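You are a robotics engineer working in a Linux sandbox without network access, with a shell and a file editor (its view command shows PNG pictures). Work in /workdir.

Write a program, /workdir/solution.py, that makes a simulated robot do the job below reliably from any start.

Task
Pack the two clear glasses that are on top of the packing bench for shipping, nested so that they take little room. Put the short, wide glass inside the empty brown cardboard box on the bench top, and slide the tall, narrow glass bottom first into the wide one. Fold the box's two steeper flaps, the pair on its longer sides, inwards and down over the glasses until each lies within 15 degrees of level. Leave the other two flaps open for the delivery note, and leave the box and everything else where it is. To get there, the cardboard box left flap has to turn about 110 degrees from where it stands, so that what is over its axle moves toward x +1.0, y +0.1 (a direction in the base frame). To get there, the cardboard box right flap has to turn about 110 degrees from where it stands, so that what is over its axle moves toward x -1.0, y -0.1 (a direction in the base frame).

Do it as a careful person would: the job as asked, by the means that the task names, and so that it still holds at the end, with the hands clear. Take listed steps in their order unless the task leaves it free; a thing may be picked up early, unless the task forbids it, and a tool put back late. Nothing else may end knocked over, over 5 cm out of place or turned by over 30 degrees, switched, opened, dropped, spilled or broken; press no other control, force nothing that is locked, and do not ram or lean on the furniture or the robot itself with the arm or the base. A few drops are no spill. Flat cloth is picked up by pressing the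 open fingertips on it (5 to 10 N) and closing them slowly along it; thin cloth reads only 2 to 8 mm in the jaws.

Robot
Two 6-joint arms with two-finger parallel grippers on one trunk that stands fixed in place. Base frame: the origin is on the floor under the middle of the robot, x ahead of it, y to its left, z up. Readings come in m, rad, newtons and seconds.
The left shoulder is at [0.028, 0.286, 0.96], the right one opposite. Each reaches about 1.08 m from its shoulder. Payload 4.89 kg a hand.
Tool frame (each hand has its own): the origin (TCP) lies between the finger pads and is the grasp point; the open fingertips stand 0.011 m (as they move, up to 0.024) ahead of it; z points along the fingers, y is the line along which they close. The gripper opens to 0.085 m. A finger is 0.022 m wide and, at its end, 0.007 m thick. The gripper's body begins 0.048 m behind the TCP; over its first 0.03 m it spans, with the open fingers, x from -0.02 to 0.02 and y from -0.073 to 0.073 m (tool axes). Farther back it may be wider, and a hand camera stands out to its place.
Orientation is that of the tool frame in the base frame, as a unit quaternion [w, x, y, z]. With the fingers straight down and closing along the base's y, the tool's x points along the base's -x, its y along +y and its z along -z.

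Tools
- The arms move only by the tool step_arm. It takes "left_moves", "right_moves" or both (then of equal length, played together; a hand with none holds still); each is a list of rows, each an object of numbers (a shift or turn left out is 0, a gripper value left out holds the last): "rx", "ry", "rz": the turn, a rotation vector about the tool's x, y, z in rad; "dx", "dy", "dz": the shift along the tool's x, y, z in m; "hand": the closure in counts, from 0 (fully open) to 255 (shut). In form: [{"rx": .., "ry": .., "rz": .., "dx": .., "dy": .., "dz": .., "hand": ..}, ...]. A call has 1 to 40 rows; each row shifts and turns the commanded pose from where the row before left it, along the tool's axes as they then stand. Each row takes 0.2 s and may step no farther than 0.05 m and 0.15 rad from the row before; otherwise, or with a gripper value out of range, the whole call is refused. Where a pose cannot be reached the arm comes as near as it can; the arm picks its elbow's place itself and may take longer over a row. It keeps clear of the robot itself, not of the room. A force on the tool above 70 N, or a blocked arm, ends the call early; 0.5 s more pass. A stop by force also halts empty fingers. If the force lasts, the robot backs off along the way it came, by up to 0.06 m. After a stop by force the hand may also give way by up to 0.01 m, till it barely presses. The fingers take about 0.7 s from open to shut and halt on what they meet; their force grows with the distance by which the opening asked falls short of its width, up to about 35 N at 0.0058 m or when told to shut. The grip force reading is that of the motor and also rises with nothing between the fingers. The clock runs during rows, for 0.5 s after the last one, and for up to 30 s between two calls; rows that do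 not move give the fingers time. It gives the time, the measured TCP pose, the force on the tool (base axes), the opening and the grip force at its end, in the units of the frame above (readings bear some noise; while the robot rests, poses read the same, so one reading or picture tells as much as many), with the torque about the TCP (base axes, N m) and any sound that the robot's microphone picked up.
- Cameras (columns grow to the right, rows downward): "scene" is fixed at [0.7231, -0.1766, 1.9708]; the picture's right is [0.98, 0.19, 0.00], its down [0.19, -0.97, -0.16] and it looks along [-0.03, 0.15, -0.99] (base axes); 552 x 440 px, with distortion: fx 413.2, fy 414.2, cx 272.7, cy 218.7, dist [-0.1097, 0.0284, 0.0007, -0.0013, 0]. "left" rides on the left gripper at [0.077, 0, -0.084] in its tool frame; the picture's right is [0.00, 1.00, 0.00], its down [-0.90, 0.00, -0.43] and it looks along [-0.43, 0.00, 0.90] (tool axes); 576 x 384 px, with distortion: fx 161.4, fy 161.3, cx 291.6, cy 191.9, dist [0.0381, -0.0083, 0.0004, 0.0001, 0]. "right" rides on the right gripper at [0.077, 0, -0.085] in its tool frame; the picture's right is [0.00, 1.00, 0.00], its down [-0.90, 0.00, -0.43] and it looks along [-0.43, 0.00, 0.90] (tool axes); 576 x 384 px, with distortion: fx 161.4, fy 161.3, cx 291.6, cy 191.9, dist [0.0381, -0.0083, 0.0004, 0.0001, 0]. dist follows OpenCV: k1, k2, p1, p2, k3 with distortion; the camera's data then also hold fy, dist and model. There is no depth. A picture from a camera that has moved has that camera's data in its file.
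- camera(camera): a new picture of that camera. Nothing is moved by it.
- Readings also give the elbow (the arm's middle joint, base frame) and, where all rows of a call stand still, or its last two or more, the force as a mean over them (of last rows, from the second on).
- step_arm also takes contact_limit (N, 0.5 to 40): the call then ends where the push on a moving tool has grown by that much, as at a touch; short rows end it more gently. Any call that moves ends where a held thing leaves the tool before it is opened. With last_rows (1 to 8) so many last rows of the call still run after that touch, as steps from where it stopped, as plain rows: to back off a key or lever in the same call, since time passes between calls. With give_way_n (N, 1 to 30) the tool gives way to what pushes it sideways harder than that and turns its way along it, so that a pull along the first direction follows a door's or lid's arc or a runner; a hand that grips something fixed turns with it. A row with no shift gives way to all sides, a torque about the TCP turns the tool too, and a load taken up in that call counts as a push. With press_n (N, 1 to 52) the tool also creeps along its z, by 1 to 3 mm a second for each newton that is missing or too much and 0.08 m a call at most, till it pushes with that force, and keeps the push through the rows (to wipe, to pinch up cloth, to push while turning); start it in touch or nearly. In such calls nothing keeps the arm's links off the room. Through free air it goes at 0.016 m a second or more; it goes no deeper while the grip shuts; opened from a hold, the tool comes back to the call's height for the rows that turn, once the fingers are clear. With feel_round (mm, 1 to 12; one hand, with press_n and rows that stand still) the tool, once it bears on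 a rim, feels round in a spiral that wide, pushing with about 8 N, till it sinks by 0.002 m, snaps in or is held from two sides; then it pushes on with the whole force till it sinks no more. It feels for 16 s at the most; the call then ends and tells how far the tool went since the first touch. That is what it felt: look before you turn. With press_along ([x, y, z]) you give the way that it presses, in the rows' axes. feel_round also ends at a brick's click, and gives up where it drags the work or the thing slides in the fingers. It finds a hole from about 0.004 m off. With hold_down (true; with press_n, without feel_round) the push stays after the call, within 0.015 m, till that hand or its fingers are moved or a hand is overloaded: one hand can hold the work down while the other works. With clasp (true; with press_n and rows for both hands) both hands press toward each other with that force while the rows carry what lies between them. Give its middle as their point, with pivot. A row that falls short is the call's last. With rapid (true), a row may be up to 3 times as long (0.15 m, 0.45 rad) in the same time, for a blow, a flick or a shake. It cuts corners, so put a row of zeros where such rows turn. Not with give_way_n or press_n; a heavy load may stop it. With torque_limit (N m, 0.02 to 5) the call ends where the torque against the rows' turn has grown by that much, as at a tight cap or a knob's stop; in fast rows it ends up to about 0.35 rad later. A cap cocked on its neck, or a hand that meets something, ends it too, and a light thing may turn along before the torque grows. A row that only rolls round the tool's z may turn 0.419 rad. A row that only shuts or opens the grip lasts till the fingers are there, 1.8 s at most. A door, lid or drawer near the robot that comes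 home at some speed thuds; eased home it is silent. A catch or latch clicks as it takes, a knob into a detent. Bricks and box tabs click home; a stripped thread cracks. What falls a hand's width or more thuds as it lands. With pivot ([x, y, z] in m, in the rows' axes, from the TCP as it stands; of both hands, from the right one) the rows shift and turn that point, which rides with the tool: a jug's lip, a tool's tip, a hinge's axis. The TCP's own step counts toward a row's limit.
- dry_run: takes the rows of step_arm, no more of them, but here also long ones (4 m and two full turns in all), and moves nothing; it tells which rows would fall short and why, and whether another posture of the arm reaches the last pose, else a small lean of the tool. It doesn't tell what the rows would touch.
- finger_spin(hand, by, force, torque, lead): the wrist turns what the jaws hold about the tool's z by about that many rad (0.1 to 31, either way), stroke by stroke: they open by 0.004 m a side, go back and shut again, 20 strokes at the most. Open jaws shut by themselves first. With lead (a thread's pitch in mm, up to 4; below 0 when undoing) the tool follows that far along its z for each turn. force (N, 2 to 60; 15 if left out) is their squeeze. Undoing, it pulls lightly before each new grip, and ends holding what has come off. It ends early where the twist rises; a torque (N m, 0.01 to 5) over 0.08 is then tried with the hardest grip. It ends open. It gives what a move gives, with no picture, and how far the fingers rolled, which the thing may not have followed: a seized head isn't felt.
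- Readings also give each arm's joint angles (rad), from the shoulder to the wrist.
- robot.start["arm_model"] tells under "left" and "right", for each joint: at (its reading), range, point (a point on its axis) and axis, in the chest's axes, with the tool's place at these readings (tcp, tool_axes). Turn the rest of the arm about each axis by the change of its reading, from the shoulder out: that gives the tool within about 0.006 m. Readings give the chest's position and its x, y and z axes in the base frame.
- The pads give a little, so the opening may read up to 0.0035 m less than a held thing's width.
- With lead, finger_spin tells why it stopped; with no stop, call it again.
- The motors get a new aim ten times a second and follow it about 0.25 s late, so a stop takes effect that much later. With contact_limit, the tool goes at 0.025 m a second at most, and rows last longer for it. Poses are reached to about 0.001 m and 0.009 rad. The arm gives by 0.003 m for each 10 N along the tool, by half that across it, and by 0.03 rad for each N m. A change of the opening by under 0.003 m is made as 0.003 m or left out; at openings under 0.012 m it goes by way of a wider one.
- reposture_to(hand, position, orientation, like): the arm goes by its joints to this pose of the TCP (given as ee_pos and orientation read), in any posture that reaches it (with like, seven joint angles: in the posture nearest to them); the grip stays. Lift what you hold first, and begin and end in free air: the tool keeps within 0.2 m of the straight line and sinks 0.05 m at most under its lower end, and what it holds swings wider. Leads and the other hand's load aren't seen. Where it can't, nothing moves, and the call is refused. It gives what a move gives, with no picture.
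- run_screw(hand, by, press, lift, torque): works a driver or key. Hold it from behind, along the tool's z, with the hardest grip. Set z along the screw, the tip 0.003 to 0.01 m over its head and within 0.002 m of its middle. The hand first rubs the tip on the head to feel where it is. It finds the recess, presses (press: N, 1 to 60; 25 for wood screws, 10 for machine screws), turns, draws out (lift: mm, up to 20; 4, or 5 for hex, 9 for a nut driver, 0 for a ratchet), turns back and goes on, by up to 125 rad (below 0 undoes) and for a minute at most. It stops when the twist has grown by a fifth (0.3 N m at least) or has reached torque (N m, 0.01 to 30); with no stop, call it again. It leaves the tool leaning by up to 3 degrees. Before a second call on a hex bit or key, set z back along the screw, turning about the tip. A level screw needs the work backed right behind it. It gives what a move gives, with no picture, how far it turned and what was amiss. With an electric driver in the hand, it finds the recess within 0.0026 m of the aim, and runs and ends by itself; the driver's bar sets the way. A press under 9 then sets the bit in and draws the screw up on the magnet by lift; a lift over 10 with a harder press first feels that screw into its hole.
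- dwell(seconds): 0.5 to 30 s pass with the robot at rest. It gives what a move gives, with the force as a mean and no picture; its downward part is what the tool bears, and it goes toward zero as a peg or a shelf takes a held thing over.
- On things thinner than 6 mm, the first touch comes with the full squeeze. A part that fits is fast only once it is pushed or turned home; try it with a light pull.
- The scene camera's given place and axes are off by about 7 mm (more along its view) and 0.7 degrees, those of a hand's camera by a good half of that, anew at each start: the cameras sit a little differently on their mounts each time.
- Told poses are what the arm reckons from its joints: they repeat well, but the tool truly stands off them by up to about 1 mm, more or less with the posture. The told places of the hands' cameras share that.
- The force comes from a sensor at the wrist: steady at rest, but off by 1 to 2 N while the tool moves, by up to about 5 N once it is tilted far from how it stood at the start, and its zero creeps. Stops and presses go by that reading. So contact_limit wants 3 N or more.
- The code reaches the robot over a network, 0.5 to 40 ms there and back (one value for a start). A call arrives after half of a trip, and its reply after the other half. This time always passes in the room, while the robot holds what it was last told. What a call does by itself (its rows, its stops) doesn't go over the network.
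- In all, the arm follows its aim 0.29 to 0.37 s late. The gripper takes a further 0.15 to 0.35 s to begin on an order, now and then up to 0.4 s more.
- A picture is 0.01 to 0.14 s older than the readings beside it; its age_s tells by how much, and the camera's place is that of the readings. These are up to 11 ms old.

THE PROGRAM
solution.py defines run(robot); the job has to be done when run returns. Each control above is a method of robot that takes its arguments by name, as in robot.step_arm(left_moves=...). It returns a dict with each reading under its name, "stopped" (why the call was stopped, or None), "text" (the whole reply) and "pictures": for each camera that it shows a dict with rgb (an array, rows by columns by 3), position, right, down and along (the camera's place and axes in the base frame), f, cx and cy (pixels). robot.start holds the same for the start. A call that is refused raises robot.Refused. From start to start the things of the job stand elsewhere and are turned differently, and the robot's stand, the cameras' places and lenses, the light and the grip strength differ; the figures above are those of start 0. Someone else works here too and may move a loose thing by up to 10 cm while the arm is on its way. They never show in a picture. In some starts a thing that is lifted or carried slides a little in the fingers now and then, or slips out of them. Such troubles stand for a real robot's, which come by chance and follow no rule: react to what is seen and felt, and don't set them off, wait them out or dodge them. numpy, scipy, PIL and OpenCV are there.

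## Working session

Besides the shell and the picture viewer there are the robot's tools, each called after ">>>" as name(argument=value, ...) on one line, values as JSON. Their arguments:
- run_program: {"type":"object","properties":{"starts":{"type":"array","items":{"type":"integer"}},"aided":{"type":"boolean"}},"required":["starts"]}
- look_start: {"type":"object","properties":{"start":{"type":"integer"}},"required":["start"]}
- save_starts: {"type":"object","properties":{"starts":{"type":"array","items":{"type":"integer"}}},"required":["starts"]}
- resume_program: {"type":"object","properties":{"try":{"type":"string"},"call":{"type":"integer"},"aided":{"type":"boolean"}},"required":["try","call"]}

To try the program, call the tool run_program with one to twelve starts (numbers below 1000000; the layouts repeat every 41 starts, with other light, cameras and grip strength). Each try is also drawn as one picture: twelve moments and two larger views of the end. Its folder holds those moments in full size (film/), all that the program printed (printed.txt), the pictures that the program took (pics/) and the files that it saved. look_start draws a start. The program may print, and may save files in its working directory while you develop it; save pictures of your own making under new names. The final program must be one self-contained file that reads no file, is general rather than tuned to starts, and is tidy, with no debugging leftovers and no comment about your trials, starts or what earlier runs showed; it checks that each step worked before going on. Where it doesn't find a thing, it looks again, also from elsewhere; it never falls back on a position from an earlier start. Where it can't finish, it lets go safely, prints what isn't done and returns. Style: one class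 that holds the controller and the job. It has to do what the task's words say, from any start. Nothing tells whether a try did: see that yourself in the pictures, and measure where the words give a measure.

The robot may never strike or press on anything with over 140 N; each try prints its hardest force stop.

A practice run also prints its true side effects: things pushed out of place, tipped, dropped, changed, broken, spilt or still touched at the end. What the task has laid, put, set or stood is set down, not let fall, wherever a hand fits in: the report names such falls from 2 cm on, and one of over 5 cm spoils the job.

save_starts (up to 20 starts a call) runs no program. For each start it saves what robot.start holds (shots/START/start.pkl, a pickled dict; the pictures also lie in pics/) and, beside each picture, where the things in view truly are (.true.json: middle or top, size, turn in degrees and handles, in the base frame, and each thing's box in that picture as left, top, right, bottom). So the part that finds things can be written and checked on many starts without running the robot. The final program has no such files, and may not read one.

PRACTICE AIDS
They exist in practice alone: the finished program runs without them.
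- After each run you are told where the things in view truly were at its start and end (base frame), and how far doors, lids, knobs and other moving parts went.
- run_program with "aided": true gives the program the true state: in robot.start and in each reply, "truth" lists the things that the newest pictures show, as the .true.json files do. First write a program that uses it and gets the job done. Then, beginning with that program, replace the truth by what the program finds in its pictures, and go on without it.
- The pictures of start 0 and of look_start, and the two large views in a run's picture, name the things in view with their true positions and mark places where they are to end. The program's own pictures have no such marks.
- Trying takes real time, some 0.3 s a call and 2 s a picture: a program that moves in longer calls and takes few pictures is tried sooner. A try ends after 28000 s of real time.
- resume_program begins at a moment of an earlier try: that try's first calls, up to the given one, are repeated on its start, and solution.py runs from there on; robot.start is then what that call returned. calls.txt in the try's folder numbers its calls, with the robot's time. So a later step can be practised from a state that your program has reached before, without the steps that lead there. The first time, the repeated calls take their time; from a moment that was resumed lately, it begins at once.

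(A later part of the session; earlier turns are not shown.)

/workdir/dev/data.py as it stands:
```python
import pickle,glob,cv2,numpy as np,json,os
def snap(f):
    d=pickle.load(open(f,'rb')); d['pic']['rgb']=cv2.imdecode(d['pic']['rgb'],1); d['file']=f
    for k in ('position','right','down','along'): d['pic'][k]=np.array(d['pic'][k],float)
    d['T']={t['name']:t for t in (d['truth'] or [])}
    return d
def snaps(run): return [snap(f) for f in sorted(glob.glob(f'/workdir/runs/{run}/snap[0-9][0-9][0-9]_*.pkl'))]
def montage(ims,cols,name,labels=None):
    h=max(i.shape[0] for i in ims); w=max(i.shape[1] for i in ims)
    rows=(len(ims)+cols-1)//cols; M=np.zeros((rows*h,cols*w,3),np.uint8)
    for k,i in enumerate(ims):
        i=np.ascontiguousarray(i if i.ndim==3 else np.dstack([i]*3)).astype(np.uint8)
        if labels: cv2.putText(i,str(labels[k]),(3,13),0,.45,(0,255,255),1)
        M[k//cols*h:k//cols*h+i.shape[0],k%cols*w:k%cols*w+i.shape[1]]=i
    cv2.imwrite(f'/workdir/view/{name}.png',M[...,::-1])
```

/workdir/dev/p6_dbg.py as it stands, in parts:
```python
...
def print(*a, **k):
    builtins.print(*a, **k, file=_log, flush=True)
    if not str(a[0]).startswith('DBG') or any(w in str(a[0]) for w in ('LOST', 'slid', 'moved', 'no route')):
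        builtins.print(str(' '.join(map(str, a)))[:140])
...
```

>>> run_program(starts=[0,2,5,7,9,12,15,17])

```text
start 0: the program ran to its end; ended at 182 s after 98 calls; force stops 0; side effects: glass tipped; picture: runs/009_start0/film.png
truly, at the start (base frame, m): tea glass middle [0.998, -0.206, 0.866], turned -99.0 degrees; cardboard box middle [0.879, 0.043, 0.906], turned 4.0 degrees; drinking glass middle [0.876, -0.28, 0.879], turned -41.0 degrees; cardboard box left flap middle [0.751, 0.035, 1.048], turned to 25.0 degrees (shut -90.0, open 60.0); cardboard box right flap middle [1.007, 0.051, 1.048], turned to 25.0 degrees (shut -90.0, open 60.0); cardboard box front flap middle [0.89, -0.131, 1.027], turned to 60.0 degrees (shut -90.0, open 60.0)
truly, at the end (base frame, m): tea glass middle [0.881, 0.065, 0.872], turned 152.0 degrees; cardboard box middle [0.88, 0.044, 0.906], turned 4.0 degrees; drinking glass middle [0.708, -0.111, 0.852], turned 150.0 degrees; cardboard box left flap middle [0.752, 0.036, 1.048], turned to 25.1 degrees (shut -90.0, open 60.0); cardboard box right flap middle [1.008, 0.052, 1.048], turned to 25.0 degrees (shut -90.0, open 60.0)
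truly, parts that move: cardboard box left flap turns from -90 (shut) to 60 (open) degrees: 25 at the start, 25 to 25.1 on the way, 25.1 at the end; cardboard box right flap turns from -90 (shut) to 60 (open) degrees: 25 at the start, 25 to 25 on the way, 25 at the end; cardboard box front flap turns from -90 (shut) to 60 (open) degrees: 60 at the start, 60 to 60 on the way, 60 at the end; cardboard box back flap turns from -90 (shut) to 60 (open) degrees: 60 at the start, 60 to 60 on the way, 60 at the end; hire remotes drawer slides from 0 (shut) to 312 (open) mm: 0 at the start, 0 to 0 on the way, 0 at the end; brackets drawer slides from 0 (shut) to 312 (open) mm: 0 at the start, 0 to 0 on the way, 0 at the end
DBG slid short wide glass [0.7 1.6 1.1]
DBG slid short wide glass [ 1.8 -6.5  2.8]
DBG LOST tall narrow glass [ 0.68848537 -0.22286031  0.99536237]
DBG LOST sight tall narrow glass
Stopped because no hand has room to move the tall narrow glass. Not done: packing the glasses, folding the near flap, folding the far flap,

start 2: the program ran to its end; ended at 186 s after 92 calls; force stops 0; side effects: none; picture: runs/009_start2/film.png
truly, at the start (base frame, m): tea glass middle [0.984, -0.118, 0.866], turned 13.0 degrees; cardboard box middle [0.803, 0.092, 0.906], turned -115.0 degrees; drinking glass middle [0.816, -0.197, 0.879], turned 152.0 degrees; cardboard box left flap middle [0.858, 0.208, 1.048], turned to 25.0 degrees (shut -90.0, open 60.0); cardboard box right flap middle [0.748, -0.024, 1.048], turned to 25.0 degrees (shut -90.0, open 60.0); cardboard box front flap middle [0.645, 0.167, 1.027], turned to 60.0 degrees (shut -90.0, open 60.0)
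truly, at the end (base frame, m): cardboard box middle [0.803, 0.092, 0.906], turned -115.0 degrees; cardboard box left flap middle [0.821, 0.129, 0.995], turned to -87.9 degrees (shut -90.0, open 60.0); cardboard box right flap middle [0.785, 0.055, 0.993], turned to -90.0 degrees (shut -90.0, open 60.0)
truly, parts that move: cardboard box left flap turns from -90 (shut) to 60 (open) degrees: 25 at the start, -87.9 to 25.1 on the way, -87.9 at the end; cardboard box right flap turns from -90 (shut) to 60 (open) degrees: 25 at the start, -90 to 25 on the way, -90 at the end; cardboard box front flap turns from -90 (shut) to 60 (open) degrees: 60 at the start, 60 to 60 on the way, 60 at the end; cardboard box back flap turns from -90 (shut) to 60 (open) degrees: 60 at the start, 60 to 60 on the way, 60 at the end; brackets drawer slides from 0 (shut) to 312 (open) mm: 0 at the start, 0 to 0 on the way, 0 at the end; hire remotes drawer slides from 0 (shut) to 312 (open) mm: 0 at the start, 0 to 0 on the way, 0 at the end; bag sealer arm turns from 36 (shut) to 0 (open) degrees: 36 at the start, 36 to 36 on the way, 36 at the end; packing tape drawer slides from 0 (shut) to 312 (open) mm: 0 at the start, 0 to 0 on the way, 0 at the end
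Done: the glasses are nested in the box and both steep flaps lie level.

start 5: the program ran to its end; ended at 178 s after 89 calls; force stops 0; side effects: none; picture: runs/009_start5/film.png
truly, at the start (base frame, m): tea glass middle [0.835, -0.12, 0.866], turned -165.0 degrees; cardboard box middle [0.884, 0.155, 0.906], turned 179.0 degrees; drinking glass middle [0.642, -0.159, 0.879], turned 76.0 degrees; cardboard box left flap middle [1.012, 0.153, 1.048], turned to 25.0 degrees (shut -90.0, open 60.0); cardboard box right flap middle [0.756, 0.157, 1.048], turned to 25.0 degrees (shut -90.0, open 60.0); cardboard box back flap middle [0.881, -0.019, 1.027], turned to 60.0 degrees (shut -90.0, open 60.0)
truly, at the end (base frame, m): cardboard box middle [0.885, 0.154, 0.906], turned 179.0 degrees; cardboard box left flap middle [0.926, 0.153, 0.995], turned to -87.5 degrees (shut -90.0, open 60.0); cardboard box right flap middle [0.844, 0.155, 0.993], turned to -89.7 degrees (shut -90.0, open 60.0)
truly, parts that move: cardboard box left flap turns from -90 (shut) to 60 (open) degrees: 25 at the start, -87.5 to 25.1 on the way, -87.5 at the end; cardboard box right flap turns from -90 (shut) to 60 (open) degrees: 25 at the start, -89.7 to 25 on the way, -89.7 at the end; cardboard box back flap turns from -90 (shut) to 60 (open) degrees: 60 at the start, 60 to 60 on the way, 60 at the end; cardboard box front flap turns from -90 (shut) to 60 (open) degrees: 60 at the start, 60 to 60 on the way, 60 at the end; brackets drawer slides from 0 (shut) to 312 (open) mm: 0 at the start, 0 to 0 on the way, 0 at the end; hire remotes drawer slides from 0 (shut) to 312 (open) mm: 0 at the start, 0 to 0 on the way, 0 at the end; bag sealer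 arm turns from 36 (shut) to 0 (open) degrees: 36 at the start, 36 to 36 on the way, 36 at the end
Done: the glasses are nested in the box and both steep flaps lie level.

start 7: the program ran to its end; ended at 151 s after 74 calls; force stops 0; side effects: none; picture: runs/009_start7/film.png
truly, at the start (base frame, m): tea glass middle [0.798, -0.309, 0.866], turned -103.0 degrees; cardboard box middle [0.89, 0.026, 0.906], turned -74.0 degrees; drinking glass middle [0.921, -0.351, 0.879], turned 133.0 degrees; cardboard box left flap middle [0.855, 0.149, 1.048], turned to 25.0 degrees (shut -90.0, open 60.0); cardboard box right flap middle [0.925, -0.097, 1.048], turned to 25.0 degrees (shut -90.0, open 60.0)
truly, at the end (base frame, m): tea glass middle [0.857, 0.025, 0.872], turned -73.0 degrees; cardboard box middle [0.89, 0.026, 0.906], turned -74.0 degrees; cardboard box left flap middle [0.879, 0.065, 0.993], turned to -90.0 degrees (shut -90.0, open 60.0); cardboard box right flap middle [0.901, -0.013, 0.995], turned to -87.9 degrees (shut -90.0, open 60.0)
truly, parts that move: cardboard box left flap turns from -90 (shut) to 60 (open) degrees: 25 at the start, -90 to 25 on the way, -90 at the end; cardboard box right flap turns from -90 (shut) to 60 (open) degrees: 25 at the start, -87.9 to 25.1 on the way, -87.9 at the end; cardboard box front flap turns from -90 (shut) to 60 (open) degrees: 60 at the start, 60 to 60 on the way, 60 at the end; cardboard box back flap turns from -90 (shut) to 60 (open) degrees: 60 at the start, 60 to 60 on the way, 60 at the end; hire remotes drawer slides from 0 (shut) to 312 (open) mm: 0 at the start, 0 to 0 on the way, 0 at the end; brackets drawer slides from 0 (shut) to 312 (open) mm: 0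 at the start, 0 to 0 on the way, 0 at the end
Done: the glasses are nested in the box and both steep flaps lie level.

start 9: the program ran to its end; ended at 217 s after 102 calls; force stops 0; side effects: none; picture: runs/009_start9/film.png
truly, at the start (base frame, m): tea glass middle [0.833, -0.321, 0.866], turned -72.0 degrees; cardboard box middle [0.822, 0.092, 0.906], turned 13.0 degrees; drinking glass middle [0.709, -0.212, 0.879], turned 124.0 degrees; cardboard box left flap middle [0.697, 0.064, 1.048], turned to 25.0 degrees (shut -90.0, open 60.0); cardboard box right flap middle [0.947, 0.12, 1.048], turned to 25.0 degrees (shut -90.0, open 60.0)
truly, at the end (base frame, m): cardboard box middle [0.822, 0.092, 0.906], turned 12.0 degrees; cardboard box left flap middle [0.782, 0.083, 0.993], turned to -89.9 degrees (shut -90.0, open 60.0); cardboard box right flap middle [0.862, 0.101, 0.995], turned to -87.8 degrees (shut -90.0, open 60.0)
truly, parts that move: cardboard box left flap turns from -90 (shut) to 60 (open) degrees: 25 at the start, -89.9 to 25 on the way, -89.9 at the end; cardboard box right flap turns from -90 (shut) to 60 (open) degrees: 25 at the start, -87.8 to 25.1 on the way, -87.8 at the end; cardboard box front flap turns from -90 (shut) to 60 (open) degrees: 60 at the start, 60 to 60 on the way, 60 at the end; cardboard box back flap turns from -90 (shut) to 60 (open) degrees: 60 at the start, 60 to 60 on the way, 60 at the end; hire remotes drawer slides from 0 (shut) to 312 (open) mm: 0 at the start, 0 to 0 on the way, 0 at the end; brackets drawer slides from 0 (shut) to 312 (open) mm: 0 at the start, 0 to 0 on the way, 0 at the end; bag sealer arm turns from 36 (shut) to 0 (open) degrees: 36 at the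 start, 36 to 36 on the way, 36 at the end
DBG glass moved short wide glass right [ 0.832 -0.323  0.82 ] [ 0.863 -0.371  0.82 ]
Done: the glasses are nested in the box and both steep flaps lie level.

start 12: the program ran to its end; ended at 179 s after 84 calls; force stops 0; side effects: none; picture: runs/009_start12/film.png
truly, at the start (base frame, m): tea glass middle [0.951, -0.29, 0.866], turned 85.0 degrees; cardboard box middle [0.775, 0.139, 0.906], turned 136.0 degrees; drinking glass middle [0.667, -0.303, 0.879], turned -69.0 degrees; cardboard box left flap middle [0.867, 0.051, 1.048], turned to 25.0 degrees (shut -90.0, open 60.0); cardboard box right flap middle [0.683, 0.227, 1.048], turned to 25.0 degrees (shut -90.0, open 60.0); cardboard box back flap middle [0.655, 0.013, 1.027], turned to 60.0 degrees (shut -90.0, open 60.0)
truly, at the end (base frame, m): cardboard box middle [0.775, 0.139, 0.906], turned 136.0 degrees; drinking glass middle [0.774, 0.142, 0.897], turned 154.0 degrees; cardboard box left flap middle [0.805, 0.111, 0.995], turned to -87.5 degrees (shut -90.0, open 60.0); cardboard box right flap middle [0.745, 0.167, 0.993], turned to -89.7 degrees (shut -90.0, open 60.0)
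truly, parts that move: cardboard box left flap turns from -90 (shut) to 60 (open) degrees: 25 at the start, -87.5 to 25.1 on the way, -87.5 at the end; cardboard box right flap turns from -90 (shut) to 60 (open) degrees: 25 at the start, -89.7 to 25 on the way, -89.7 at the end; cardboard box back flap turns from -90 (shut) to 60 (open) degrees: 60 at the start, 60 to 60 on the way, 60 at the end; hire remotes drawer slides from 0 (shut) to 312 (open) mm: 0 at the start, 0 to 0 on the way, 0 at the end; cardboard box front flap turns from -90 (shut) to 60 (open) degrees: 60 at the start, 60 to 60 on the way, 60 at the end; brackets drawer slides from 0 (shut) to 312 (open) mm: 0 at the start, 0 to 0 on the way, 0 at the end
DBG glass moved tall narrow glass left [ 0.667 -0.3    0.82 ] [ 0.676 -0.351  0.82 ]
DBG slid tall narrow glass [-1.4  5.1 -1.7]
Done: the glasses are nested in the box and both steep flaps lie level.

start 15: the program ran to its end; ended at 148 s after 73 calls; force stops 0; side effects: none; picture: runs/009_start15/film.png
truly, at the start (base frame, m): tea glass middle [0.945, -0.105, 0.866], turned 174.0 degrees; cardboard box middle [0.88, 0.127, 0.906], turned -62.0 degrees; drinking glass middle [0.844, -0.152, 0.879], turned 80.0 degrees; cardboard box left flap middle [0.82, 0.24, 1.048], turned to 25.0 degrees (shut -90.0, open 60.0); cardboard box right flap middle [0.94, 0.014, 1.048], turned to 25.0 degrees (shut -90.0, open 60.0); cardboard box front flap middle [0.726, 0.045, 1.027], turned to 60.0 degrees (shut -90.0, open 60.0)
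truly, at the end (base frame, m): tea glass middle [0.845, 0.1, 0.872], turned -164.0 degrees; cardboard box middle [0.88, 0.127, 0.906], turned -62.0 degrees; cardboard box left flap middle [0.861, 0.163, 0.993], turned to -90.0 degrees (shut -90.0, open 60.0); cardboard box right flap middle [0.899, 0.091, 0.995], turned to -87.9 degrees (shut -90.0, open 60.0)
truly, parts that move: cardboard box left flap turns from -90 (shut) to 60 (open) degrees: 25 at the start, -90 to 25.1 on the way, -90 at the end; cardboard box right flap turns from -90 (shut) to 60 (open) degrees: 25 at the start, -87.9 to 25.1 on the way, -87.9 at the end; cardboard box front flap turns from -90 (shut) to 60 (open) degrees: 60 at the start, 60 to 60 on the way, 60 at the end; cardboard box back flap turns from -90 (shut) to 60 (open) degrees: 60 at the start, 60 to 60 on the way, 60 at the end; brackets drawer slides from 0 (shut) to 312 (open) mm: 0 at the start, 0 to 0 on the way, 0 at the end; bag sealer arm turns from 36 (shut) to 0 (open) degrees: 36 at the start, 36 to 36 on the way, 36 at the end; hire remotes drawer slides from 0 (shut) to 312 (open) mm: 0 at the start, 0 to 0 on the way, 0 at the end
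DBG slid tall narrow glass [ 0.6 -0.1 -3.5]
Done: the glasses are nested in the box and both steep flaps lie level.

start 17: the program ran to its end; ended at 319 s after 198 calls; force stops 0; side effects: glass tipped; picture: runs/009_start17/film.png
truly, at the start (base frame, m): tea glass middle [0.974, 0.023, 0.866], turned -133.0 degrees; cardboard box middle [0.819, 0.226, 0.906], turned 91.0 degrees; drinking glass middle [0.84, -0.004, 0.879], turned -139.0 degrees; cardboard box left flap middle [0.821, 0.098, 1.048], turned to 25.0 degrees (shut -90.0, open 60.0); cardboard box right flap middle [0.817, 0.354, 1.048], turned to 25.0 degrees (shut -90.0, open 60.0); cardboard box back flap middle [0.645, 0.224, 1.027], turned to 60.0 degrees (shut -90.0, open 60.0)
truly, at the end (base frame, m): tea glass middle [0.817, 0.213, 0.872], turned -86.0 degrees; cardboard box middle [0.817, 0.228, 0.906], turned 91.0 degrees; drinking glass middle [0.74, 0.251, 0.858], turned -16.0 degrees; cardboard box left flap middle [0.818, 0.1, 1.048], turned to 25.2 degrees (shut -90.0, open 60.0); cardboard box right flap middle [0.815, 0.355, 1.048], turned to 25.0 degrees (shut -90.0, open 60.0); cardboard box back flap middle [0.642, 0.226, 1.027], turned to 60.0 degrees (shut -90.0, open 60.0); cardboard box front flap middle [0.991, 0.23, 1.027], turned to 60.0 degrees (shut -90.0, open 60.0); boxed zoom lens middle [1.064, 0.187, 1.537], turned -92.0 degrees; boxed zoom lens middle [1.064, 0.308, 1.537], turned -91.0 degrees; boxed zoom lens middle [1.064, 0.066, 1.537], turned -93.0 degrees
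truly, parts that move: cardboard box left flap turns from -90 (shut) to 60 (open) degrees: 25 at the start, 25 to 25.2 on the way, 25.2 at the end; cardboard box right flap turns from -90 (shut) to 60 (open) degrees: 25 at the start, 25 to 25.1 on the way, 25 at the end; cardboard box back flap turns from -90 (shut) to 60 (open) degrees: 60 at the start, 60 to 60 on the way, 60 at the end; cardboard box front flap turns from -90 (shut) to 60 (open) degrees: 60 at the start, 60 to 60 on the way, 60 at the end; brackets drawer slides from 0 (shut) to 312 (open) mm: 0 at the start, 0 to 0 on the way, 0 at the end; bag sealer arm turns from 36 (shut) to 0 (open) degrees: 36 at the start, 36 to 36 on the way, 36 at the end
DBG slid short wide glass [-0.2  0.2 -6.3]
DBG slid short wide glass [ 5.1 -0.6 -1.7]
DBG slid tall narrow glass [-2.3 25.9 -0.2]
DBG glass moved short wide glass scene [0.818 0.217 0.826] [0.819 0.202 0.826]
DBG LOST touch 0.08037702769755284
DBG LOST touch 0.08037702769755284
DBG glass moved short wide glass scene [0.819 0.202 0.826] [0.819 0.22  0.826]
DBG slid tall narrow glass [-0.4  2.4 -3.6]
DBG glass moved short wide glass left [0.818 0.217 0.826] [0.8   0.213 0.826]
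DBG LOST touch 0.08013421843320223
DBG LOST touch 0.07993421843320225
DBG glass moved short wide glass scene [0.8   0.214 0.826] [0.819 0.219 0.826]
DBG slid tall narrow glass [-2.7 23.  -1.6]
DBG glass moved short wide glass scene [0.817 0.217 0.826] [0.819 0.201 0.826]
DBG LOST touch 0.08056712516752362
DBG LOST touch 0.08036712516752365
DBG LOST tall narrow glass [0.8065571  0.19378641 1.033277  ]
DBG glass moved tall narrow glass scene [0.807 0.194 0.838] [0.82  0.188 0.838]
Stopped because no hand has room to move the short wide glass. Not done: packing the glasses, folding the near flap, folding the far flap, m
```

```bash
cd /workdir; grep -v "   box\|   glass" runs/009_start0/log.txt | cut -c1-230 | sed -n '/transfer tall/,$p' | head -60; cd dev; cat > q1.py <<'E'
from data import *
import sys
r=sys.argv[1]; S=snaps(r)
idx=[int(a) for a in sys.argv[2:]]
def crop(s):
    im=s['pic']['rgb']
    return im[40:340,130:450] if s['name']!='scene' else cv2.resize(im,(376,300),interpolation=cv2.INTER_AREA)
montage([crop(S[i-1]) for i in idx],4,'m',[f"{i} {S[i-1]['tag']} {S[i-1]['state']['t']}" for i in idx])
E
```

```text
DBG transfer tall narrow glass right tilt -10.0 value 0.0254 pick 0.0274 relay [ 0.69 -0.28  0.82]
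DBG  route left clear [  7.3   7.3 115. ]
DBG   send left 28 t 112.5 [-0.2  0.  -0. ] [1.2 7.3 2.9] [0.0, 0.3, 0.6] 0.0853  []
DBG  route right clear [114.6  26.6  26.6]
DBG   send right 40 t 121.7 [ 0.6 -1.2 -0.6] [-3.   5.   0.1] [-0.2, 0.4, -0.9] 0.0853  []
DBG   send right 2 t 122.7 [-0.2 -1.4 -0.2] [1.  2.3 1.2] [0.0, 0.2, -1.2] 0.0853  []
DBG   look 24 right glance<travel
DBG   look 25 scene glance<travel
DBG   send right 8 t 125.3 [ 0.9 -0.7 -0.9] [1.3 2.9 0.1] [0.5, 0.4, -0.8] 0.0853  []
DBG   look 26 right measure<approach
DBG   send right 2 t 126.5 [ 0.4 -0.3 -0.4] [ 4.1  3.1 -0.1] [0.4, 0.4, -0.8] 0.0853  []
DBG   send right 11 t 129.3 [ 0.1 -0.3 -0.2] [ 3.3  2.5 -0.1] [0.0, 0.2, -0.6] 0.0853  []
DBG   look 27 right take<pack
DBG    held 0.6 [ 0.4 -1.6  0.7] False
DBG   send right 6 t 133.3 [-0.  -0.5  0.7] [-1.5  3.2  1.8] [0.2, 0.3, -2.8] 0.0632  []
DBG  relay spot [ 0.69 -0.28  0.82] [0.0317]
DBG  route right clear [35. 35. 35.]
DBG   send right 9 t 136.5 [0.3 0.5 0.5] [-4.5  6.5  2.6] [0.2, 0.6, -2.5] 0.0632  []
DBG   look 28 right glance<travel
DBG   look 29 scene glance<travel
DBG    held 0.6 [-0.  -1.1  1.2] 0.0
DBG   send right 5 t 138.5 [0.3 0.5 0.7] [ 0.8  3.5 -1.8] [0.0, 0.4, -2.1] 0.0632  []
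DBG   look 30 right glance<put
DBG   look 31 scene glance<put
DBG    held 0.61 [ 0.  -1.2  1.2] 0.0
DBG   send right 8 t 141.1 [0.7 0.3 0.4] [ 0.6  2.8 -1.4] [0.1, 0.6, -1.8] 0.0632  []
DBG   send right 18 t 143.8 [ 0.8  0.4 18. ] [ 0.5  2.3 -1.1] [-0.3, 0.5, -2.1] 0.0632 stopped in row 11 (right hand): the force on the tool changed by as much as was asked; the commanded pose now  []
DBG  touch at 4.640078690398841e-05
DBG   send right 6 t 147.0 [-0.5  0.4  0.7] [ 0.4  1.8 -0.9] [0.0, 0.6, -1.2] 0.0853  []
DBG   look 32 right measure<release
DBG transfer tall narrow glass left tilt 15.0 value 0.024 pick 0.0243 relay None
DBG  route right clear [ 26.7  26.7 115. ]
DBG   send right 15 t 151.6 [-0.6  0.6 -0.8] [-3.4  0.8  2. ] [0.3, 0.4, 0.0] 0.0853  []
DBG  route left clear [114.7  26.3  26.3]
DBG   send left 25 t 157.7 [-0.3 -0.7  0.9] [0.5 1.7 3.3] [0.1, 0.3, -0.1] 0.0853  []
DBG   look 33 left glance<travel
DBG   look 34 scene glance<travel
DBG   send left 6 t 160.0 [-0.5 -0.1  1.4] [-0.7  4.5  1. ] [-0.1, 0.0, 0.6] 0.0853  []
DBG   look 35 left measure<approach
DBG   send left 2 t 161.2 [ 0.3 -0.9  0.5] [0.7 3.8 3.9] [-0.3, 0.0, 0.5] 0.0853  []
DBG   send left 11 t 164.0 [ 0.1 -0.4  1.5] [0.6 3.  3.1] [-0.1, 0.0, 0.5] 0.0853  []
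DBG   look 36 left take<pack
DBG    held 0.63 [-0.6  1.1  1.1] False
DBG   send left 6 t 168.0 [-0.1  0.   0.3] [-1.   3.2 -0.4] [-0.2, 0.1, -1.7] 0.0615  []
DBG  destination 0.024 [ 0.     0.022 -0.155]
DBG  route left clear [35. 17. 17.]
DBG   send left 22 t 170.3 [-146.  -251.6  -92.1] [ -29.8  -63.8 -124.8] [-0.3, -0.7, 0.5] 0.0279 stopped in row 6 (left hand): the held thing left the tool; the commanded pose is now the measured one ['heard: thud']
DBG LOST tall narrow glass [ 0.68848537 -0.22286031  0.99536237]
DBG   send left 5 t 171.9 [-0.5 -0.1 -0.2] [ 0. -0.  0.] [-0.5, 0.0, 0.0] 0.0  []
DBG   look 37 left measure<note_slip
DBG   send left 4 t 175.1 [-0.  -0.5 -0.4] [ 0. -0.  0.] [-0.1, 0.0, 0.6] 0.0853  []
DBG   look 38 left measure<note_slip
DBG   look 39 scene measure<note_slip
DBG LOST sight tall narrow glass
DBG  route left clear [ 43.2  43.2 115. ]
DBG   send left 27 t 181.9 [-0.4 -0.5  0.5] [-1.9  3.2 -0.8] [0.3, 0.1, 0.0] 0.0853  []
DBG   look 40 scene tour<locate_glasses
DBG transfer tall narrow glass right tilt 15.0 value 0.0067 pick -0.0012 relay [ 0.66 -0.04  0.82]
Stopped because no hand has room to move the tall narrow glass. Not done: packing the glasses, folding the near flap, folding the far flap, moving the hands clear.
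```

```bash
cd /workdir; grep -v "   box\|   glass" runs/009_start17/log.txt | cut -c1-170 | sed -n '/transfer tall/,$p' | head -64
```

```text
DBG transfer tall narrow glass left tilt 5.0 value 0.0176 pick 0.0176 relay None
DBG  route left clear [19.4 19.4 23.9]
DBG   send left 31 t 124.1 [-0.1  0.5  0. ] [-0.8 -1.8 -1.4] [-0.1, 0.3, 0.0] 0.0851  []
DBG   look 28 left glance<travel
DBG   look 29 scene glance<travel
DBG   send left 6 t 126.4 [-0.6  0.3  0.2] [-3.3  3.6 -2.5] [0.0, -0.6, -0.1] 0.0851  []
DBG   look 30 left measure<approach
DBG   send left 2 t 127.7 [0.4 0.  0. ] [-3.3  3.6 -2.5] [-0.1, -0.1, -0.3] 0.0851  []
DBG   send left 11 t 130.5 [0.3 0.  0.1] [-2.3  0.1 -2. ] [0.2, 0.0, 0.2] 0.0851  []
DBG   look 31 left take<pack
DBG    held 0.6 [ 0.3 -0.2  0.4] False
DBG   send left 6 t 135.3 [-0.   0.1 -0.2] [0.5 3.2 0.1] [0.0, 0.3, -2.4] 0.0621  []
DBG  destination 0.0247 [ 0.008 -0.001 -0.155]
DBG  route left clear [23.2 17.  17. ]
DBG   send left 25 t 141.5 [0.2 0.5 0.4] [-2.8  3.4 -4.7] [-0.3, -0.4, -2.5] 0.0621  []
DBG   look 32 left glance<travel
DBG   look 33 scene glance<travel
DBG    held 0.62 [-2.1 25.6  0.2] 0.56
DBG slid tall narrow glass [-2.3 25.9 -0.2]
DBG  destination 0.0255 [ 0.009 -0.003 -0.155]
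DBG  route left clear [49.2 17.  17. ]
DBG   look 34 left glance<travel
DBG   look 35 scene glance<travel
DBG    held 0.62 [ 0.3 -0.1  0. ] 0.0
DBG   send left 10 t 145.4 [-0.1  0.   0.2] [-3.1 -1.   0.9] [-0.2, 0.4, -1.9] 0.0621  []
DBG   look 36 left glance<put
DBG   look 37 scene glance<put
DBG glass moved short wide glass scene [0.818 0.217 0.826] [0.819 0.202 0.826]
DBG    held 0.52 [ 0.8 -1.5 -2.1] 0.01
DBG  destination 0.0253 [ 0.024 -0.    -0.155]
DBG  route left clear [17. 17. 17.]
DBG   look 38 left glance<travel
DBG   look 39 scene glance<travel
DBG    held 0.53 [-0.2  0.1  0.1] 0.01
DBG   send left 12 t 149.9 [ 0.5 -0.5  0.4] [-1.4  2.9 -0.6] [0.4, 0.3, -2.4] 0.0621  []
DBG   look 40 left glance<put
DBG   look 41 scene glance<put
DBG    held 0.56 [-0.  -0.3 -0.2] 0.01
DBG   send left 18 t 152.0 [ 0.6 -0.2 65.4] [-1.1  2.3 -0.5] [-0.1, -0.2, -2.4] 0.0621 stopped in row 6 (left hand): the force on the tool changed by as much as was asked
DBG  touch at 0.08037702769755284
DBG LOST touch 0.08037702769755284
DBG   send left 3 t 153.3 [-0.2 -0.1 -0.4] [-0.9  1.9 -0.4] [0.0, 0.3, -2.8] 0.0621  []
DBG  destination 0.0253 [ 0.024  0.001 -0.155]
DBG  route left clear [16.9 16.9 17. ]
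DBG   look 42 left glance<travel
DBG   look 43 scene glance<travel
DBG    held 0.54 [-0.1  0.   0.4] 0.01
DBG   send left 11 t 157.1 [-0.1 -0.3 -0.5] [-1.9 -2.7  2.2] [-0.4, 0.3, -2.3] 0.0621  []
DBG   look 44 left glance<put
DBG   look 45 scene glance<put
DBG    held 0.55 [ 0.  -0.2  0.1] 0.01
DBG   send left 18 t 159.2 [-0.  -0.1 65.4] [-1.5 -2.2  1.7] [-0.9, 0.4, -2.2] 0.0621 stopped in row 6 (left hand): the force on the tool changed by as much as was asked;
DBG  touch at 0.08037702769755284
DBG LOST touch 0.08037702769755284
DBG   send left 3 t 160.5 [-0.6  0.2 -0.4] [-1.2 -1.8  1.4] [-0.1, -0.3, -3.2] 0.0621  []
DBG  relay spot [ 0.83862423 -0.00119232  0.82      ] [0.0209]
DBG  route left clear [16.7 16.7 25.8]
DBG   send left 40 t 169.7 [-0.5 -0.8 -0.1] [-1.9  5.   2. ] [-0.1, -0.4, -2.4] 0.0621  []
DBG   send left 1 t 170.6 [-0.4 -0.  -0.3] [-3.   3.3  2. ] [0.7, -0.5, -2.6] 0.0621  []
DBG   look 46 left glance<travel
DBG   look 47 scene glance<travel
DBG glass moved short wide glass scene [0.819 0.202 0.826] [0.819 0.22  0.826]
DBG    held 0.57 [-0.   1.9 -3.2] 0.13
DBG  relay spot [ 0.83862423 -0.00119232  0.82      ] [0.0209]
```

```bash
cd /workdir/dev; python3 - <<'E'
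from data import *
ims=[];lab=[]
for r,idx in (('009_start0',(35,36,37,40)),('009_start17',(31,32,36,40))):
    S=snaps(r)
    for i in idx:
        s=S[i-1]; im=s['pic']['rgb']
        ims.append(im[40:340,110:470] if s['name']!='scene' else cv2.resize(im,(376,300),interpolation=cv2.INTER_AREA)); lab.append(f"{r[4:]} {i} {s['tag']} {s['state']['t']}")
        if s['name']!='scene': print(r,i,s['state'][s['name']+'_gripper_force'],s['state'][s['name']+'_finger_gap'])
montage(ims,4,'m',lab)
E
cd ..; grep -n "" runs/009_start0/calls.txt | sed -n '80,92p' | cut -c1-150; grep -h -B3 "left the tool" runs/00[456]*/log.txt | cut -c1-200; grep -h "send\|held\|slid\|touch\|look" runs/009_start0/log.txt | sed -n '14,40p' | cut -c1-150
```

```text
009_start0 35 0.1 0.0853
009_start0 36 34.5 0.0626
009_start0 37 0.0 0.0853
009_start17 31 33.4 0.0633
009_start17 32 32.3 0.0621
009_start17 36 33.0 0.0621
009_start17 40 32.8 0.0621
80:80 157.7 s step_arm
81:81 157.8 s camera
82:82 157.9 s camera
83:83 160.0 s step_arm
84:84 160.0 s camera
85:85 161.2 s step_arm
86:86 164.0 s step_arm
87:87 166.0 s step_arm
88:88 166.0 s camera
89:89 168.0 s step_arm
90:90 170.3 s step_arm
91:91 171.9 s step_arm
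92:92 173.5 s step_arm
DBG   send left 1 t 145.4 [ 0.4  0.8 -0.1] [-0.5 -2.9 -0.7] [-0.1, 0.7, -0.6] 0.0852  []
DBG   send left 10 t 148.1 [0.8 0.7 0.3] [ 1.3 -4.6 -2.4] [-0.3, 0.1, 0.2] 0.0852  []
DBG   held off [-0.2  0.8 -0.1] tilt 0 0.1
DBG   send left 5 t 152.3 [0.9 0.2 0. ] [-0.5 -1.3 -2. ] [-0.3, 0.0, -0.6] 0.0048 stopped in row 5 (left hand): the held thing left the tool; the commanded pose is now the measured one []
DBG   send right 11 t 32.6 [-0.1 -0.4 -0.5] [-3.3  1.6  1.1] [-0.3, 1.1, -2.2] 0.0853  []
DBG   look 7 right take<pack
DBG    held 0.66 [1.1 1.2 0.9] False
DBG   send right 6 t 36.6 [ 0.3 -0.2 -0. ] [-2.6  1.3  0.9] [-0.5, 0.7, -4.7] 0.0792  []
DBG   send right 20 t 41.8 [ 0.  -0.8  0.7] [-0.8 -3.4 -0.1] [0.6, 1.4, -3.7] 0.0789  []
DBG   look 8 right glance<travel
DBG   look 9 scene glance<travel
DBG    held 0.75 [1.8 2.8 2. ] 0.15
DBG slid short wide glass [0.7 1.6 1.1]
DBG   send right 5 t 43.8 [-0.2 -0.9  0.8] [ 2.7  0.3 -0.3] [0.3, 0.9, -3.2] 0.0789  []
DBG   look 10 right glance<put
DBG   look 11 scene glance<put
DBG    held 0.74 [1.7 1.  2. ] 0.01
DBG   send right 8 t 46.4 [ 0.  -0.3  0.7] [ 2.2  0.3 -0.2] [-0.1, 0.9, -3.2] 0.0789  []
DBG   send right 18 t 49.0 [ 0.3  0.1 18.5] [ 1.7  0.2 -0.2] [-0.4, 0.7, -3.0] 0.0789 stopped in row 10 (right hand): the force on the tool changed by
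DBG  touch at 0.0005157859577243906
DBG   send right 6 t 52.0 [-0.1  0.3  0. ] [ 1.4  0.2 -0.2] [-0.3, 1.4, -1.3] 0.0853  []
DBG   look 12 right measure<release
DBG   send right 19 t 58.4 [0.9 0.1 1.6] [-3.  -2.1  2.8] [0.1, 0.0, -0.3] 0.0853  []
DBG   send left 40 t 67.6 [ 0.4  1.1 -1.3] [ 2.3 -4.7 -2.3] [-0.3, -0.2, 0.9] 0.0853  []
DBG   send left 1 t 68.4 [ 0.8  1.1 -1.8] [ 0.6 -2.6 -4.4] [-0.2, 0.0, 0.3] 0.0853  []
DBG   look 13 left glance<travel
DBG   look 14 scene glance<travel
DBG   send left 6 t 70.7 [ 0.1  0.3 -1.3] [ 4.9 -1.1 -0.4] [0.0, -0.3, 0.5] 0.0853  []
DBG   look 15 left measure<approach
DBG   send left 2 t 71.8 [ 0.2  0.2 -0.1] [ 5.2 -1.1 -2.4] [-0.1, -0.2, 0.4] 0.0853  []
DBG   send left 11 t 74.7 [ 0.7  0.2 -0.1] [ 4.1 -0.9 -1.9] [0.0, -0.1, 0.9] 0.0853  []
```

View /workdir/view/m.png

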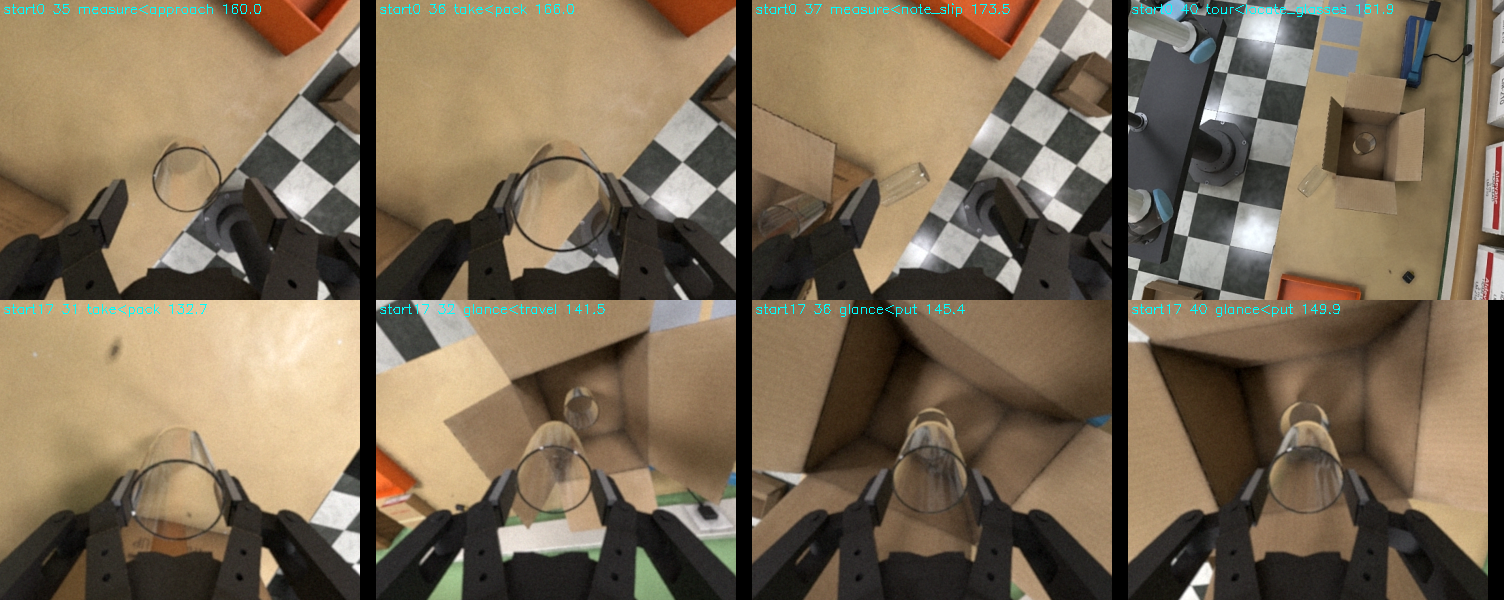

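```bash
cd /workdir/dev; cp ../solution.py old/sol009.py; cat > ex1.py <<'E'
import numpy as np
from scipy.spatial.transform import Rotation
def run(robot):
    st=robot.start; h='left'
    def pose(st):
        w,x,y,z=st[h+'_orientation']; return np.array(st[h+'_ee_pos']),Rotation.from_quat([x,y,z,w]).as_matrix()
    p0,R=pose(st); z0=None
    out=[]
    for k in range(34):
        T={t['name']:t for t in robot.camera(camera=h)['truth']}
        p,R=pose(st); t=T.get('drinking glass')
        if t is None: break
        rel=t['centre'][2]-p[2]; z0=rel if z0 is None else z0
        out.append(f"{st['t']:.1f}:h{(p[2]-p0[2])*1e3:.0f}/s{(z0-rel)*1e3:.0f}")
        if st[h+'_finger_gap']<.05: break
        d=R.T@[0,0,0.012 if k<20 else 0]
        st=robot.step_arm(left_moves=[dict(dx=d[0],dy=d[1],dz=d[2])])
    print(' '.join(out))
E
cp ex1.py ../solution.py; grep -n "" ../runs/009_start17/calls.txt | sed -n '68,80p'
```

```text
68:68 132.7 s camera
69:69 135.3 s step_arm
70:70 141.5 s step_arm
71:71 141.5 s camera
72:72 141.7 s camera
73:73 142.4 s camera
74:74 142.5 s camera
75:75 145.4 s step_arm
76:76 145.4 s camera
77:77 145.5 s camera
78:78 146.4 s camera
79:79 146.5 s camera
80:80 149.9 s step_arm
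```

>>> resume_program(try="009_start0", call=87, aided=true)

```text
start 0: the program ran to its end; ended at 173 s after 17 calls; force stops 0; side effects: glass tipped; picture: runs/010_start0/film.png
truly, at the start (base frame, m): tea glass middle [0.998, -0.206, 0.866], turned -99.0 degrees; cardboard box middle [0.879, 0.043, 0.906], turned 4.0 degrees; drinking glass middle [0.876, -0.28, 0.879], turned -41.0 degrees; cardboard box left flap middle [0.751, 0.035, 1.048], turned to 25.0 degrees (shut -90.0, open 60.0); cardboard box right flap middle [1.007, 0.051, 1.048], turned to 25.0 degrees (shut -90.0, open 60.0); cardboard box front flap middle [0.89, -0.131, 1.027], turned to 60.0 degrees (shut -90.0, open 60.0)
truly, at the end (base frame, m): tea glass middle [0.88, 0.064, 0.872], turned 152.0 degrees; cardboard box middle [0.879, 0.043, 0.906], turned 3.0 degrees; drinking glass middle [0.642, -0.145, 0.852], turned -162.0 degrees; cardboard box left flap middle [0.751, 0.035, 1.048], turned to 25.0 degrees (shut -90.0, open 60.0); cardboard box right flap middle [1.007, 0.051, 1.048], turned to 25.0 degrees (shut -90.0, open 60.0); cardboard box front flap middle [0.89, -0.131, 1.027], turned to 60.0 degrees (shut -90.0, open 60.0); hire remotes drawer middle [0.768, -0.453, 0.719], slid to 0.0 (shut 0.0, open 0.312); dispatch tray middle [0.81, -0.62, 0.85], turned -90.0 degrees
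truly, parts that move: cardboard box left flap turns from -90 (shut) to 60 (open) degrees: 25 at the start, 25 to 25 on the way, 25 at the end; cardboard box right flap turns from -90 (shut) to 60 (open) degrees: 25 at the start, 25 to 25 on the way, 25 at the end; cardboard box front flap turns from -90 (shut) to 60 (open) degrees: 60 at the start, 60 to 60 on the way, 60 at the end; cardboard box back flap turns from -90 (shut) to 60 (open) degrees: 60 at the start, 60 to 60 on the way, 60 at the end; hire remotes drawer slides from 0 (shut) to 312 (open) mm: 0 at the start, 0 to 0 on the way, 0 at the end; brackets drawer slides from 0 (shut) to 312 (open) mm: 0 at the start, 0 to 0 on the way, 0 at the end
166.0:h0/s0 166.8:h11/s-0 167.7:h23/s-0 168.5:h35/s-0 169.3:h48/s1 170.2:h59/s0 171.0:h72/s1 171.9:h83/s0 173.4:h96/s123
```

```bash
cd /workdir/dev; sed -i 's/range(34)/range(60)/; s/d=R.T@\[0,0,0.012 if k<20 else 0\]/d=R.T@([0,0,0.012] if k<22 else [0,0,0] if k<30 else [0,0.012*(1 if k%20<10 else -1),0])/' ex1.py; cp ex1.py ../solution.py; grep -v "   box\|   glass" ../runs/009_start17/log.txt | grep "held\|transfer\|LOST\|touch\|relay\|slid" | cut -c1-110
```

```text
DBG transfer short wide glass right tilt 35.0 value 0.0253 pick 0.0235 relay [ 0.72 -0.01  0.82]
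DBG    held 0.64 [-1.   1.2  1.2] False
DBG  relay spot [ 0.72 -0.01  0.82] [0.0249]
DBG    held 0.7 [-1.2  1.4 -5.1] 0.37
DBG slid short wide glass [-0.2  0.2 -6.3]
DBG  relay spot [ 0.72 -0.01  0.82] [0.0252]
DBG    held 0.72 [-0.9  0.7 -0.2] 0.01
DBG    held 0.72 [-1.   1.1  1.1] 0.0
DBG  touch at 0.00042903286995676915
DBG transfer short wide glass left tilt 15.0 value 0.0242 pick 0.0244 relay None
DBG    held 0.56 [1.6 3.3 2.2] False
DBG    held 0.61 [2.3 0.7 1.1] 0.08
DBG    held 0.56 [6.7 2.7 0.4] 0.33
DBG slid short wide glass [ 5.1 -0.6 -1.7]
DBG    held 0.56 [1.6 3.5 2.7] 0.0
DBG    held 0.56 [1.6 3.4 2.2] 0.0
DBG  touch at 0.0038590069563806395
DBG transfer tall narrow glass left tilt 5.0 value 0.0176 pick 0.0176 relay None
DBG    held 0.6 [ 0.3 -0.2  0.4] False
DBG    held 0.62 [-2.1 25.6  0.2] 0.56
DBG slid tall narrow glass [-2.3 25.9 -0.2]
DBG    held 0.62 [ 0.3 -0.1  0. ] 0.0
DBG    held 0.52 [ 0.8 -1.5 -2.1] 0.01
DBG    held 0.53 [-0.2  0.1  0.1] 0.01
DBG    held 0.56 [-0.  -0.3 -0.2] 0.01
DBG  touch at 0.08037702769755284
DBG LOST touch 0.08037702769755284
DBG    held 0.54 [-0.1  0.   0.4] 0.01
DBG    held 0.55 [ 0.  -0.2  0.1] 0.01
DBG  touch at 0.08037702769755284
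DBG LOST touch 0.08037702769755284
DBG  relay spot [ 0.83862423 -0.00119232  0.82      ] [0.0209]
DBG    held 0.57 [-0.   1.9 -3.2] 0.13
DBG  relay spot [ 0.83862423 -0.00119232  0.82      ] [0.0209]
DBG    held 0.59 [-0.1  2.2 -3.2] 0.16
DBG slid tall narrow glass [-0.4  2.4 -3.6]
DBG  relay spot [ 0.81 -0.01  0.82] [0.0245]
DBG    held 0.6 [ 0.3 -0.4  0.1] 0.0
DBG    held 0.61 [ 0.3 -0.5  0.3] 0.0
DBG  touch at 4.96020446427714e-06
DBG transfer short wide glass left tilt 15.0 value 0.0242 pick 0.0245 relay None
DBG transfer tall narrow glass left tilt 5.0 value 0.0236 pick 0.0236 relay None
DBG    held 0.63 [0.3 0.3 1. ] False
DBG    held 0.63 [ 0.6 -0.1  0.4] 0.01
DBG    held 0.61 [ 0.8 -0.3  0.2] 0.01
DBG    held 0.55 [ 0.7 -0.   0.2] 0.01
DBG  touch at 0.08013421843320223
DBG LOST touch 0.08013421843320223
DBG    held 0.57 [ 0.7 -0.1  0.2] 0.02
DBG    held 0.52 [0.3 0.4 0.9] 0.0
DBG  touch at 0.07993421843320225
DBG LOST touch 0.07993421843320225
DBG  relay spot [ 0.81 -0.01  0.82] [0.0236]
DBG    held 0.63 [0.2 0.1 0.2] 0.01
DBG  relay spot [ 0.81 -0.01  0.82] [0.0236]
DBG    held 0.63 [0.  0.3 0.5] 0.01
DBG    held 0.63 [0.2 0.3 0.6] 0.0
DBG  touch at 0.0002342184332022601
DBG transfer short wide glass left tilt 15.0 value 0.0242 pick 0.0244 relay None
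DBG transfer tall narrow glass left tilt 5.0 value 0.0236 pick 0.0236 relay None
DBG    held 0.62 [-0.1 -0.1  0.9] False
DBG    held 0.6 [-2.8 22.9 -0.8] 0.54
DBG slid tall narrow glass [-2.7 23.  -1.6]
DBG    held 0.61 [-0.1  0.1  1.4] 0.0
DBG    held 0.49 [-0.1 -0.   0.9] 0.0
DBG    held 0.48 [ 0.6 -1.1 -0.5] 0.0
DBG    held 0.55 [ 0.1 -0.2  1.5] 0.0
DBG  touch at 0.08056712516752362
DBG LOST touch 0.08056712516752362
DBG    held 0.55 [ 0.1 -0.2  1.9] 0.01
DBG    held 0.55 [-0. -0.  2.] 0.01
DBG  touch at 0.08036712516752365
DBG LOST touch 0.08036712516752365
DBG  relay spot [ 0.81 -0.01  0.82] [0.0242]
DBG   send left 40 t 312.9 [ 42.4 229.2  -3.8] [-323.5 -227.1 2769.1] [-0.2, -0.1, -1.2] 0.0228 stopped in row
DBG LOST tall narrow glass [0.8065571  0.19378641 1.033277  ]
DBG transfer short wide glass right tilt 20.0 value 0.0066 pick -0.001 relay [0.72 0.02 0.82]
```

>>> resume_program(try="009_start17", call=67, aided=true)

```text
start 17: the program ran to its end; ended at 187 s after 120 calls; force stops 0; side effects: glass is still touched; picture: runs/011_start17/film.png
truly, at the start (base frame, m): tea glass middle [0.974, 0.023, 0.866], turned -133.0 degrees; cardboard box middle [0.819, 0.226, 0.906], turned 91.0 degrees; drinking glass middle [0.84, -0.004, 0.879], turned -139.0 degrees; cardboard box left flap middle [0.821, 0.098, 1.048], turned to 25.0 degrees (shut -90.0, open 60.0); cardboard box right flap middle [0.817, 0.354, 1.048], turned to 25.0 degrees (shut -90.0, open 60.0); cardboard box back flap middle [0.645, 0.224, 1.027], turned to 60.0 degrees (shut -90.0, open 60.0)
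truly, at the end (base frame, m): tea glass middle [0.817, 0.217, 0.872], turned -86.0 degrees; cardboard box middle [0.819, 0.226, 0.906], turned 91.0 degrees; drinking glass middle [0.82, -0.045, 1.027], turned -139.0 degrees; cardboard box left flap middle [0.821, 0.116, 1.053], turned to 8.0 degrees (shut -90.0, open 60.0); cardboard box right flap middle [0.817, 0.354, 1.048], turned to 25.1 degrees (shut -90.0, open 60.0); cardboard box back flap middle [0.645, 0.224, 1.027], turned to 60.0 degrees (shut -90.0, open 60.0); cardboard box front flap middle [0.993, 0.228, 1.027], turned to 60.0 degrees (shut -90.0, open 60.0); brackets drawer middle [0.768, 0.1, 0.719], slid to 0.0 (shut 0.0, open 0.312)
truly, parts that move: cardboard box left flap turns from -90 (shut) to 60 (open) degrees: 25 at the start, 8 to 25 on the way, 8 at the end; cardboard box right flap turns from -90 (shut) to 60 (open) degrees: 25 at the start, 25 to 25.1 on the way, 25.1 at the end; cardboard box back flap turns from -90 (shut) to 60 (open) degrees: 60 at the start, 60 to 60 on the way, 60 at the end; cardboard box front flap turns from -90 (shut) to 60 (open) degrees: 60 at the start, 60 to 60 on the way, 60 at the end; brackets drawer slides from 0 (shut) to 312 (open) mm: 0 at the start, 0 to 0 on the way, 0 at the end; bag sealer arm turns from 36 (shut) to 0 (open) degrees: 36 at the start, 36 to 36 on the way, 36 at the end
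132.7:h0/s0 133.6:h12/s12 134.5:h24/s13 135.4:h35/s12 136.3:h47/s12 137.2:h60/s12 138.0:h72/s13 138.9:h84/s13 140.0:h95/s12 140.9:h95/s12 141.9:h106/s12 142.8:h106/s12 143.7:h112/s13 144.6:h117/s12 145.5:h123/s13 146.4:h129/s13 147.3:h134/s13 148.2:h139/s13 149.0:h144/s13 149.9:h150/s12 150.8:h155/s12 151.7:h161/s13 152.6:h166/s13 153.5:h166/s13 154.4:h166/s13 155.3:h166/s13 156.2:h166/s13 157.1:h166/s13 158.0:h166/s13 158.9:h166/s13 159.8:h166/s13 160.7:h165/s12 161.6:h165/s13 162.4:h164/s12 163.3:h164/s13 164.2:h163/s12 165.1:h162/s13 166.0:h162/s13 166.9:h161/s12 167.8:h161/s12 168.7:h160/s12 169.6:h160/s12 170.4:h160/s12 171.3:h161/s12 172.2:h160/s12 173.1:h160/s12 174.0:h160/s12 174.9:h160/s12 175.8:h160/s12 176.7:h163/s13 177.7:h160/s12 178.6:h160/s13 179.5:h160/s12 180.4:h160/s12 181.3:h160/s12 182.2:h160/s13 183.1:h160/s12 183.9:h160/s13 184.8:h161/s13 185.7:h160/s12
```

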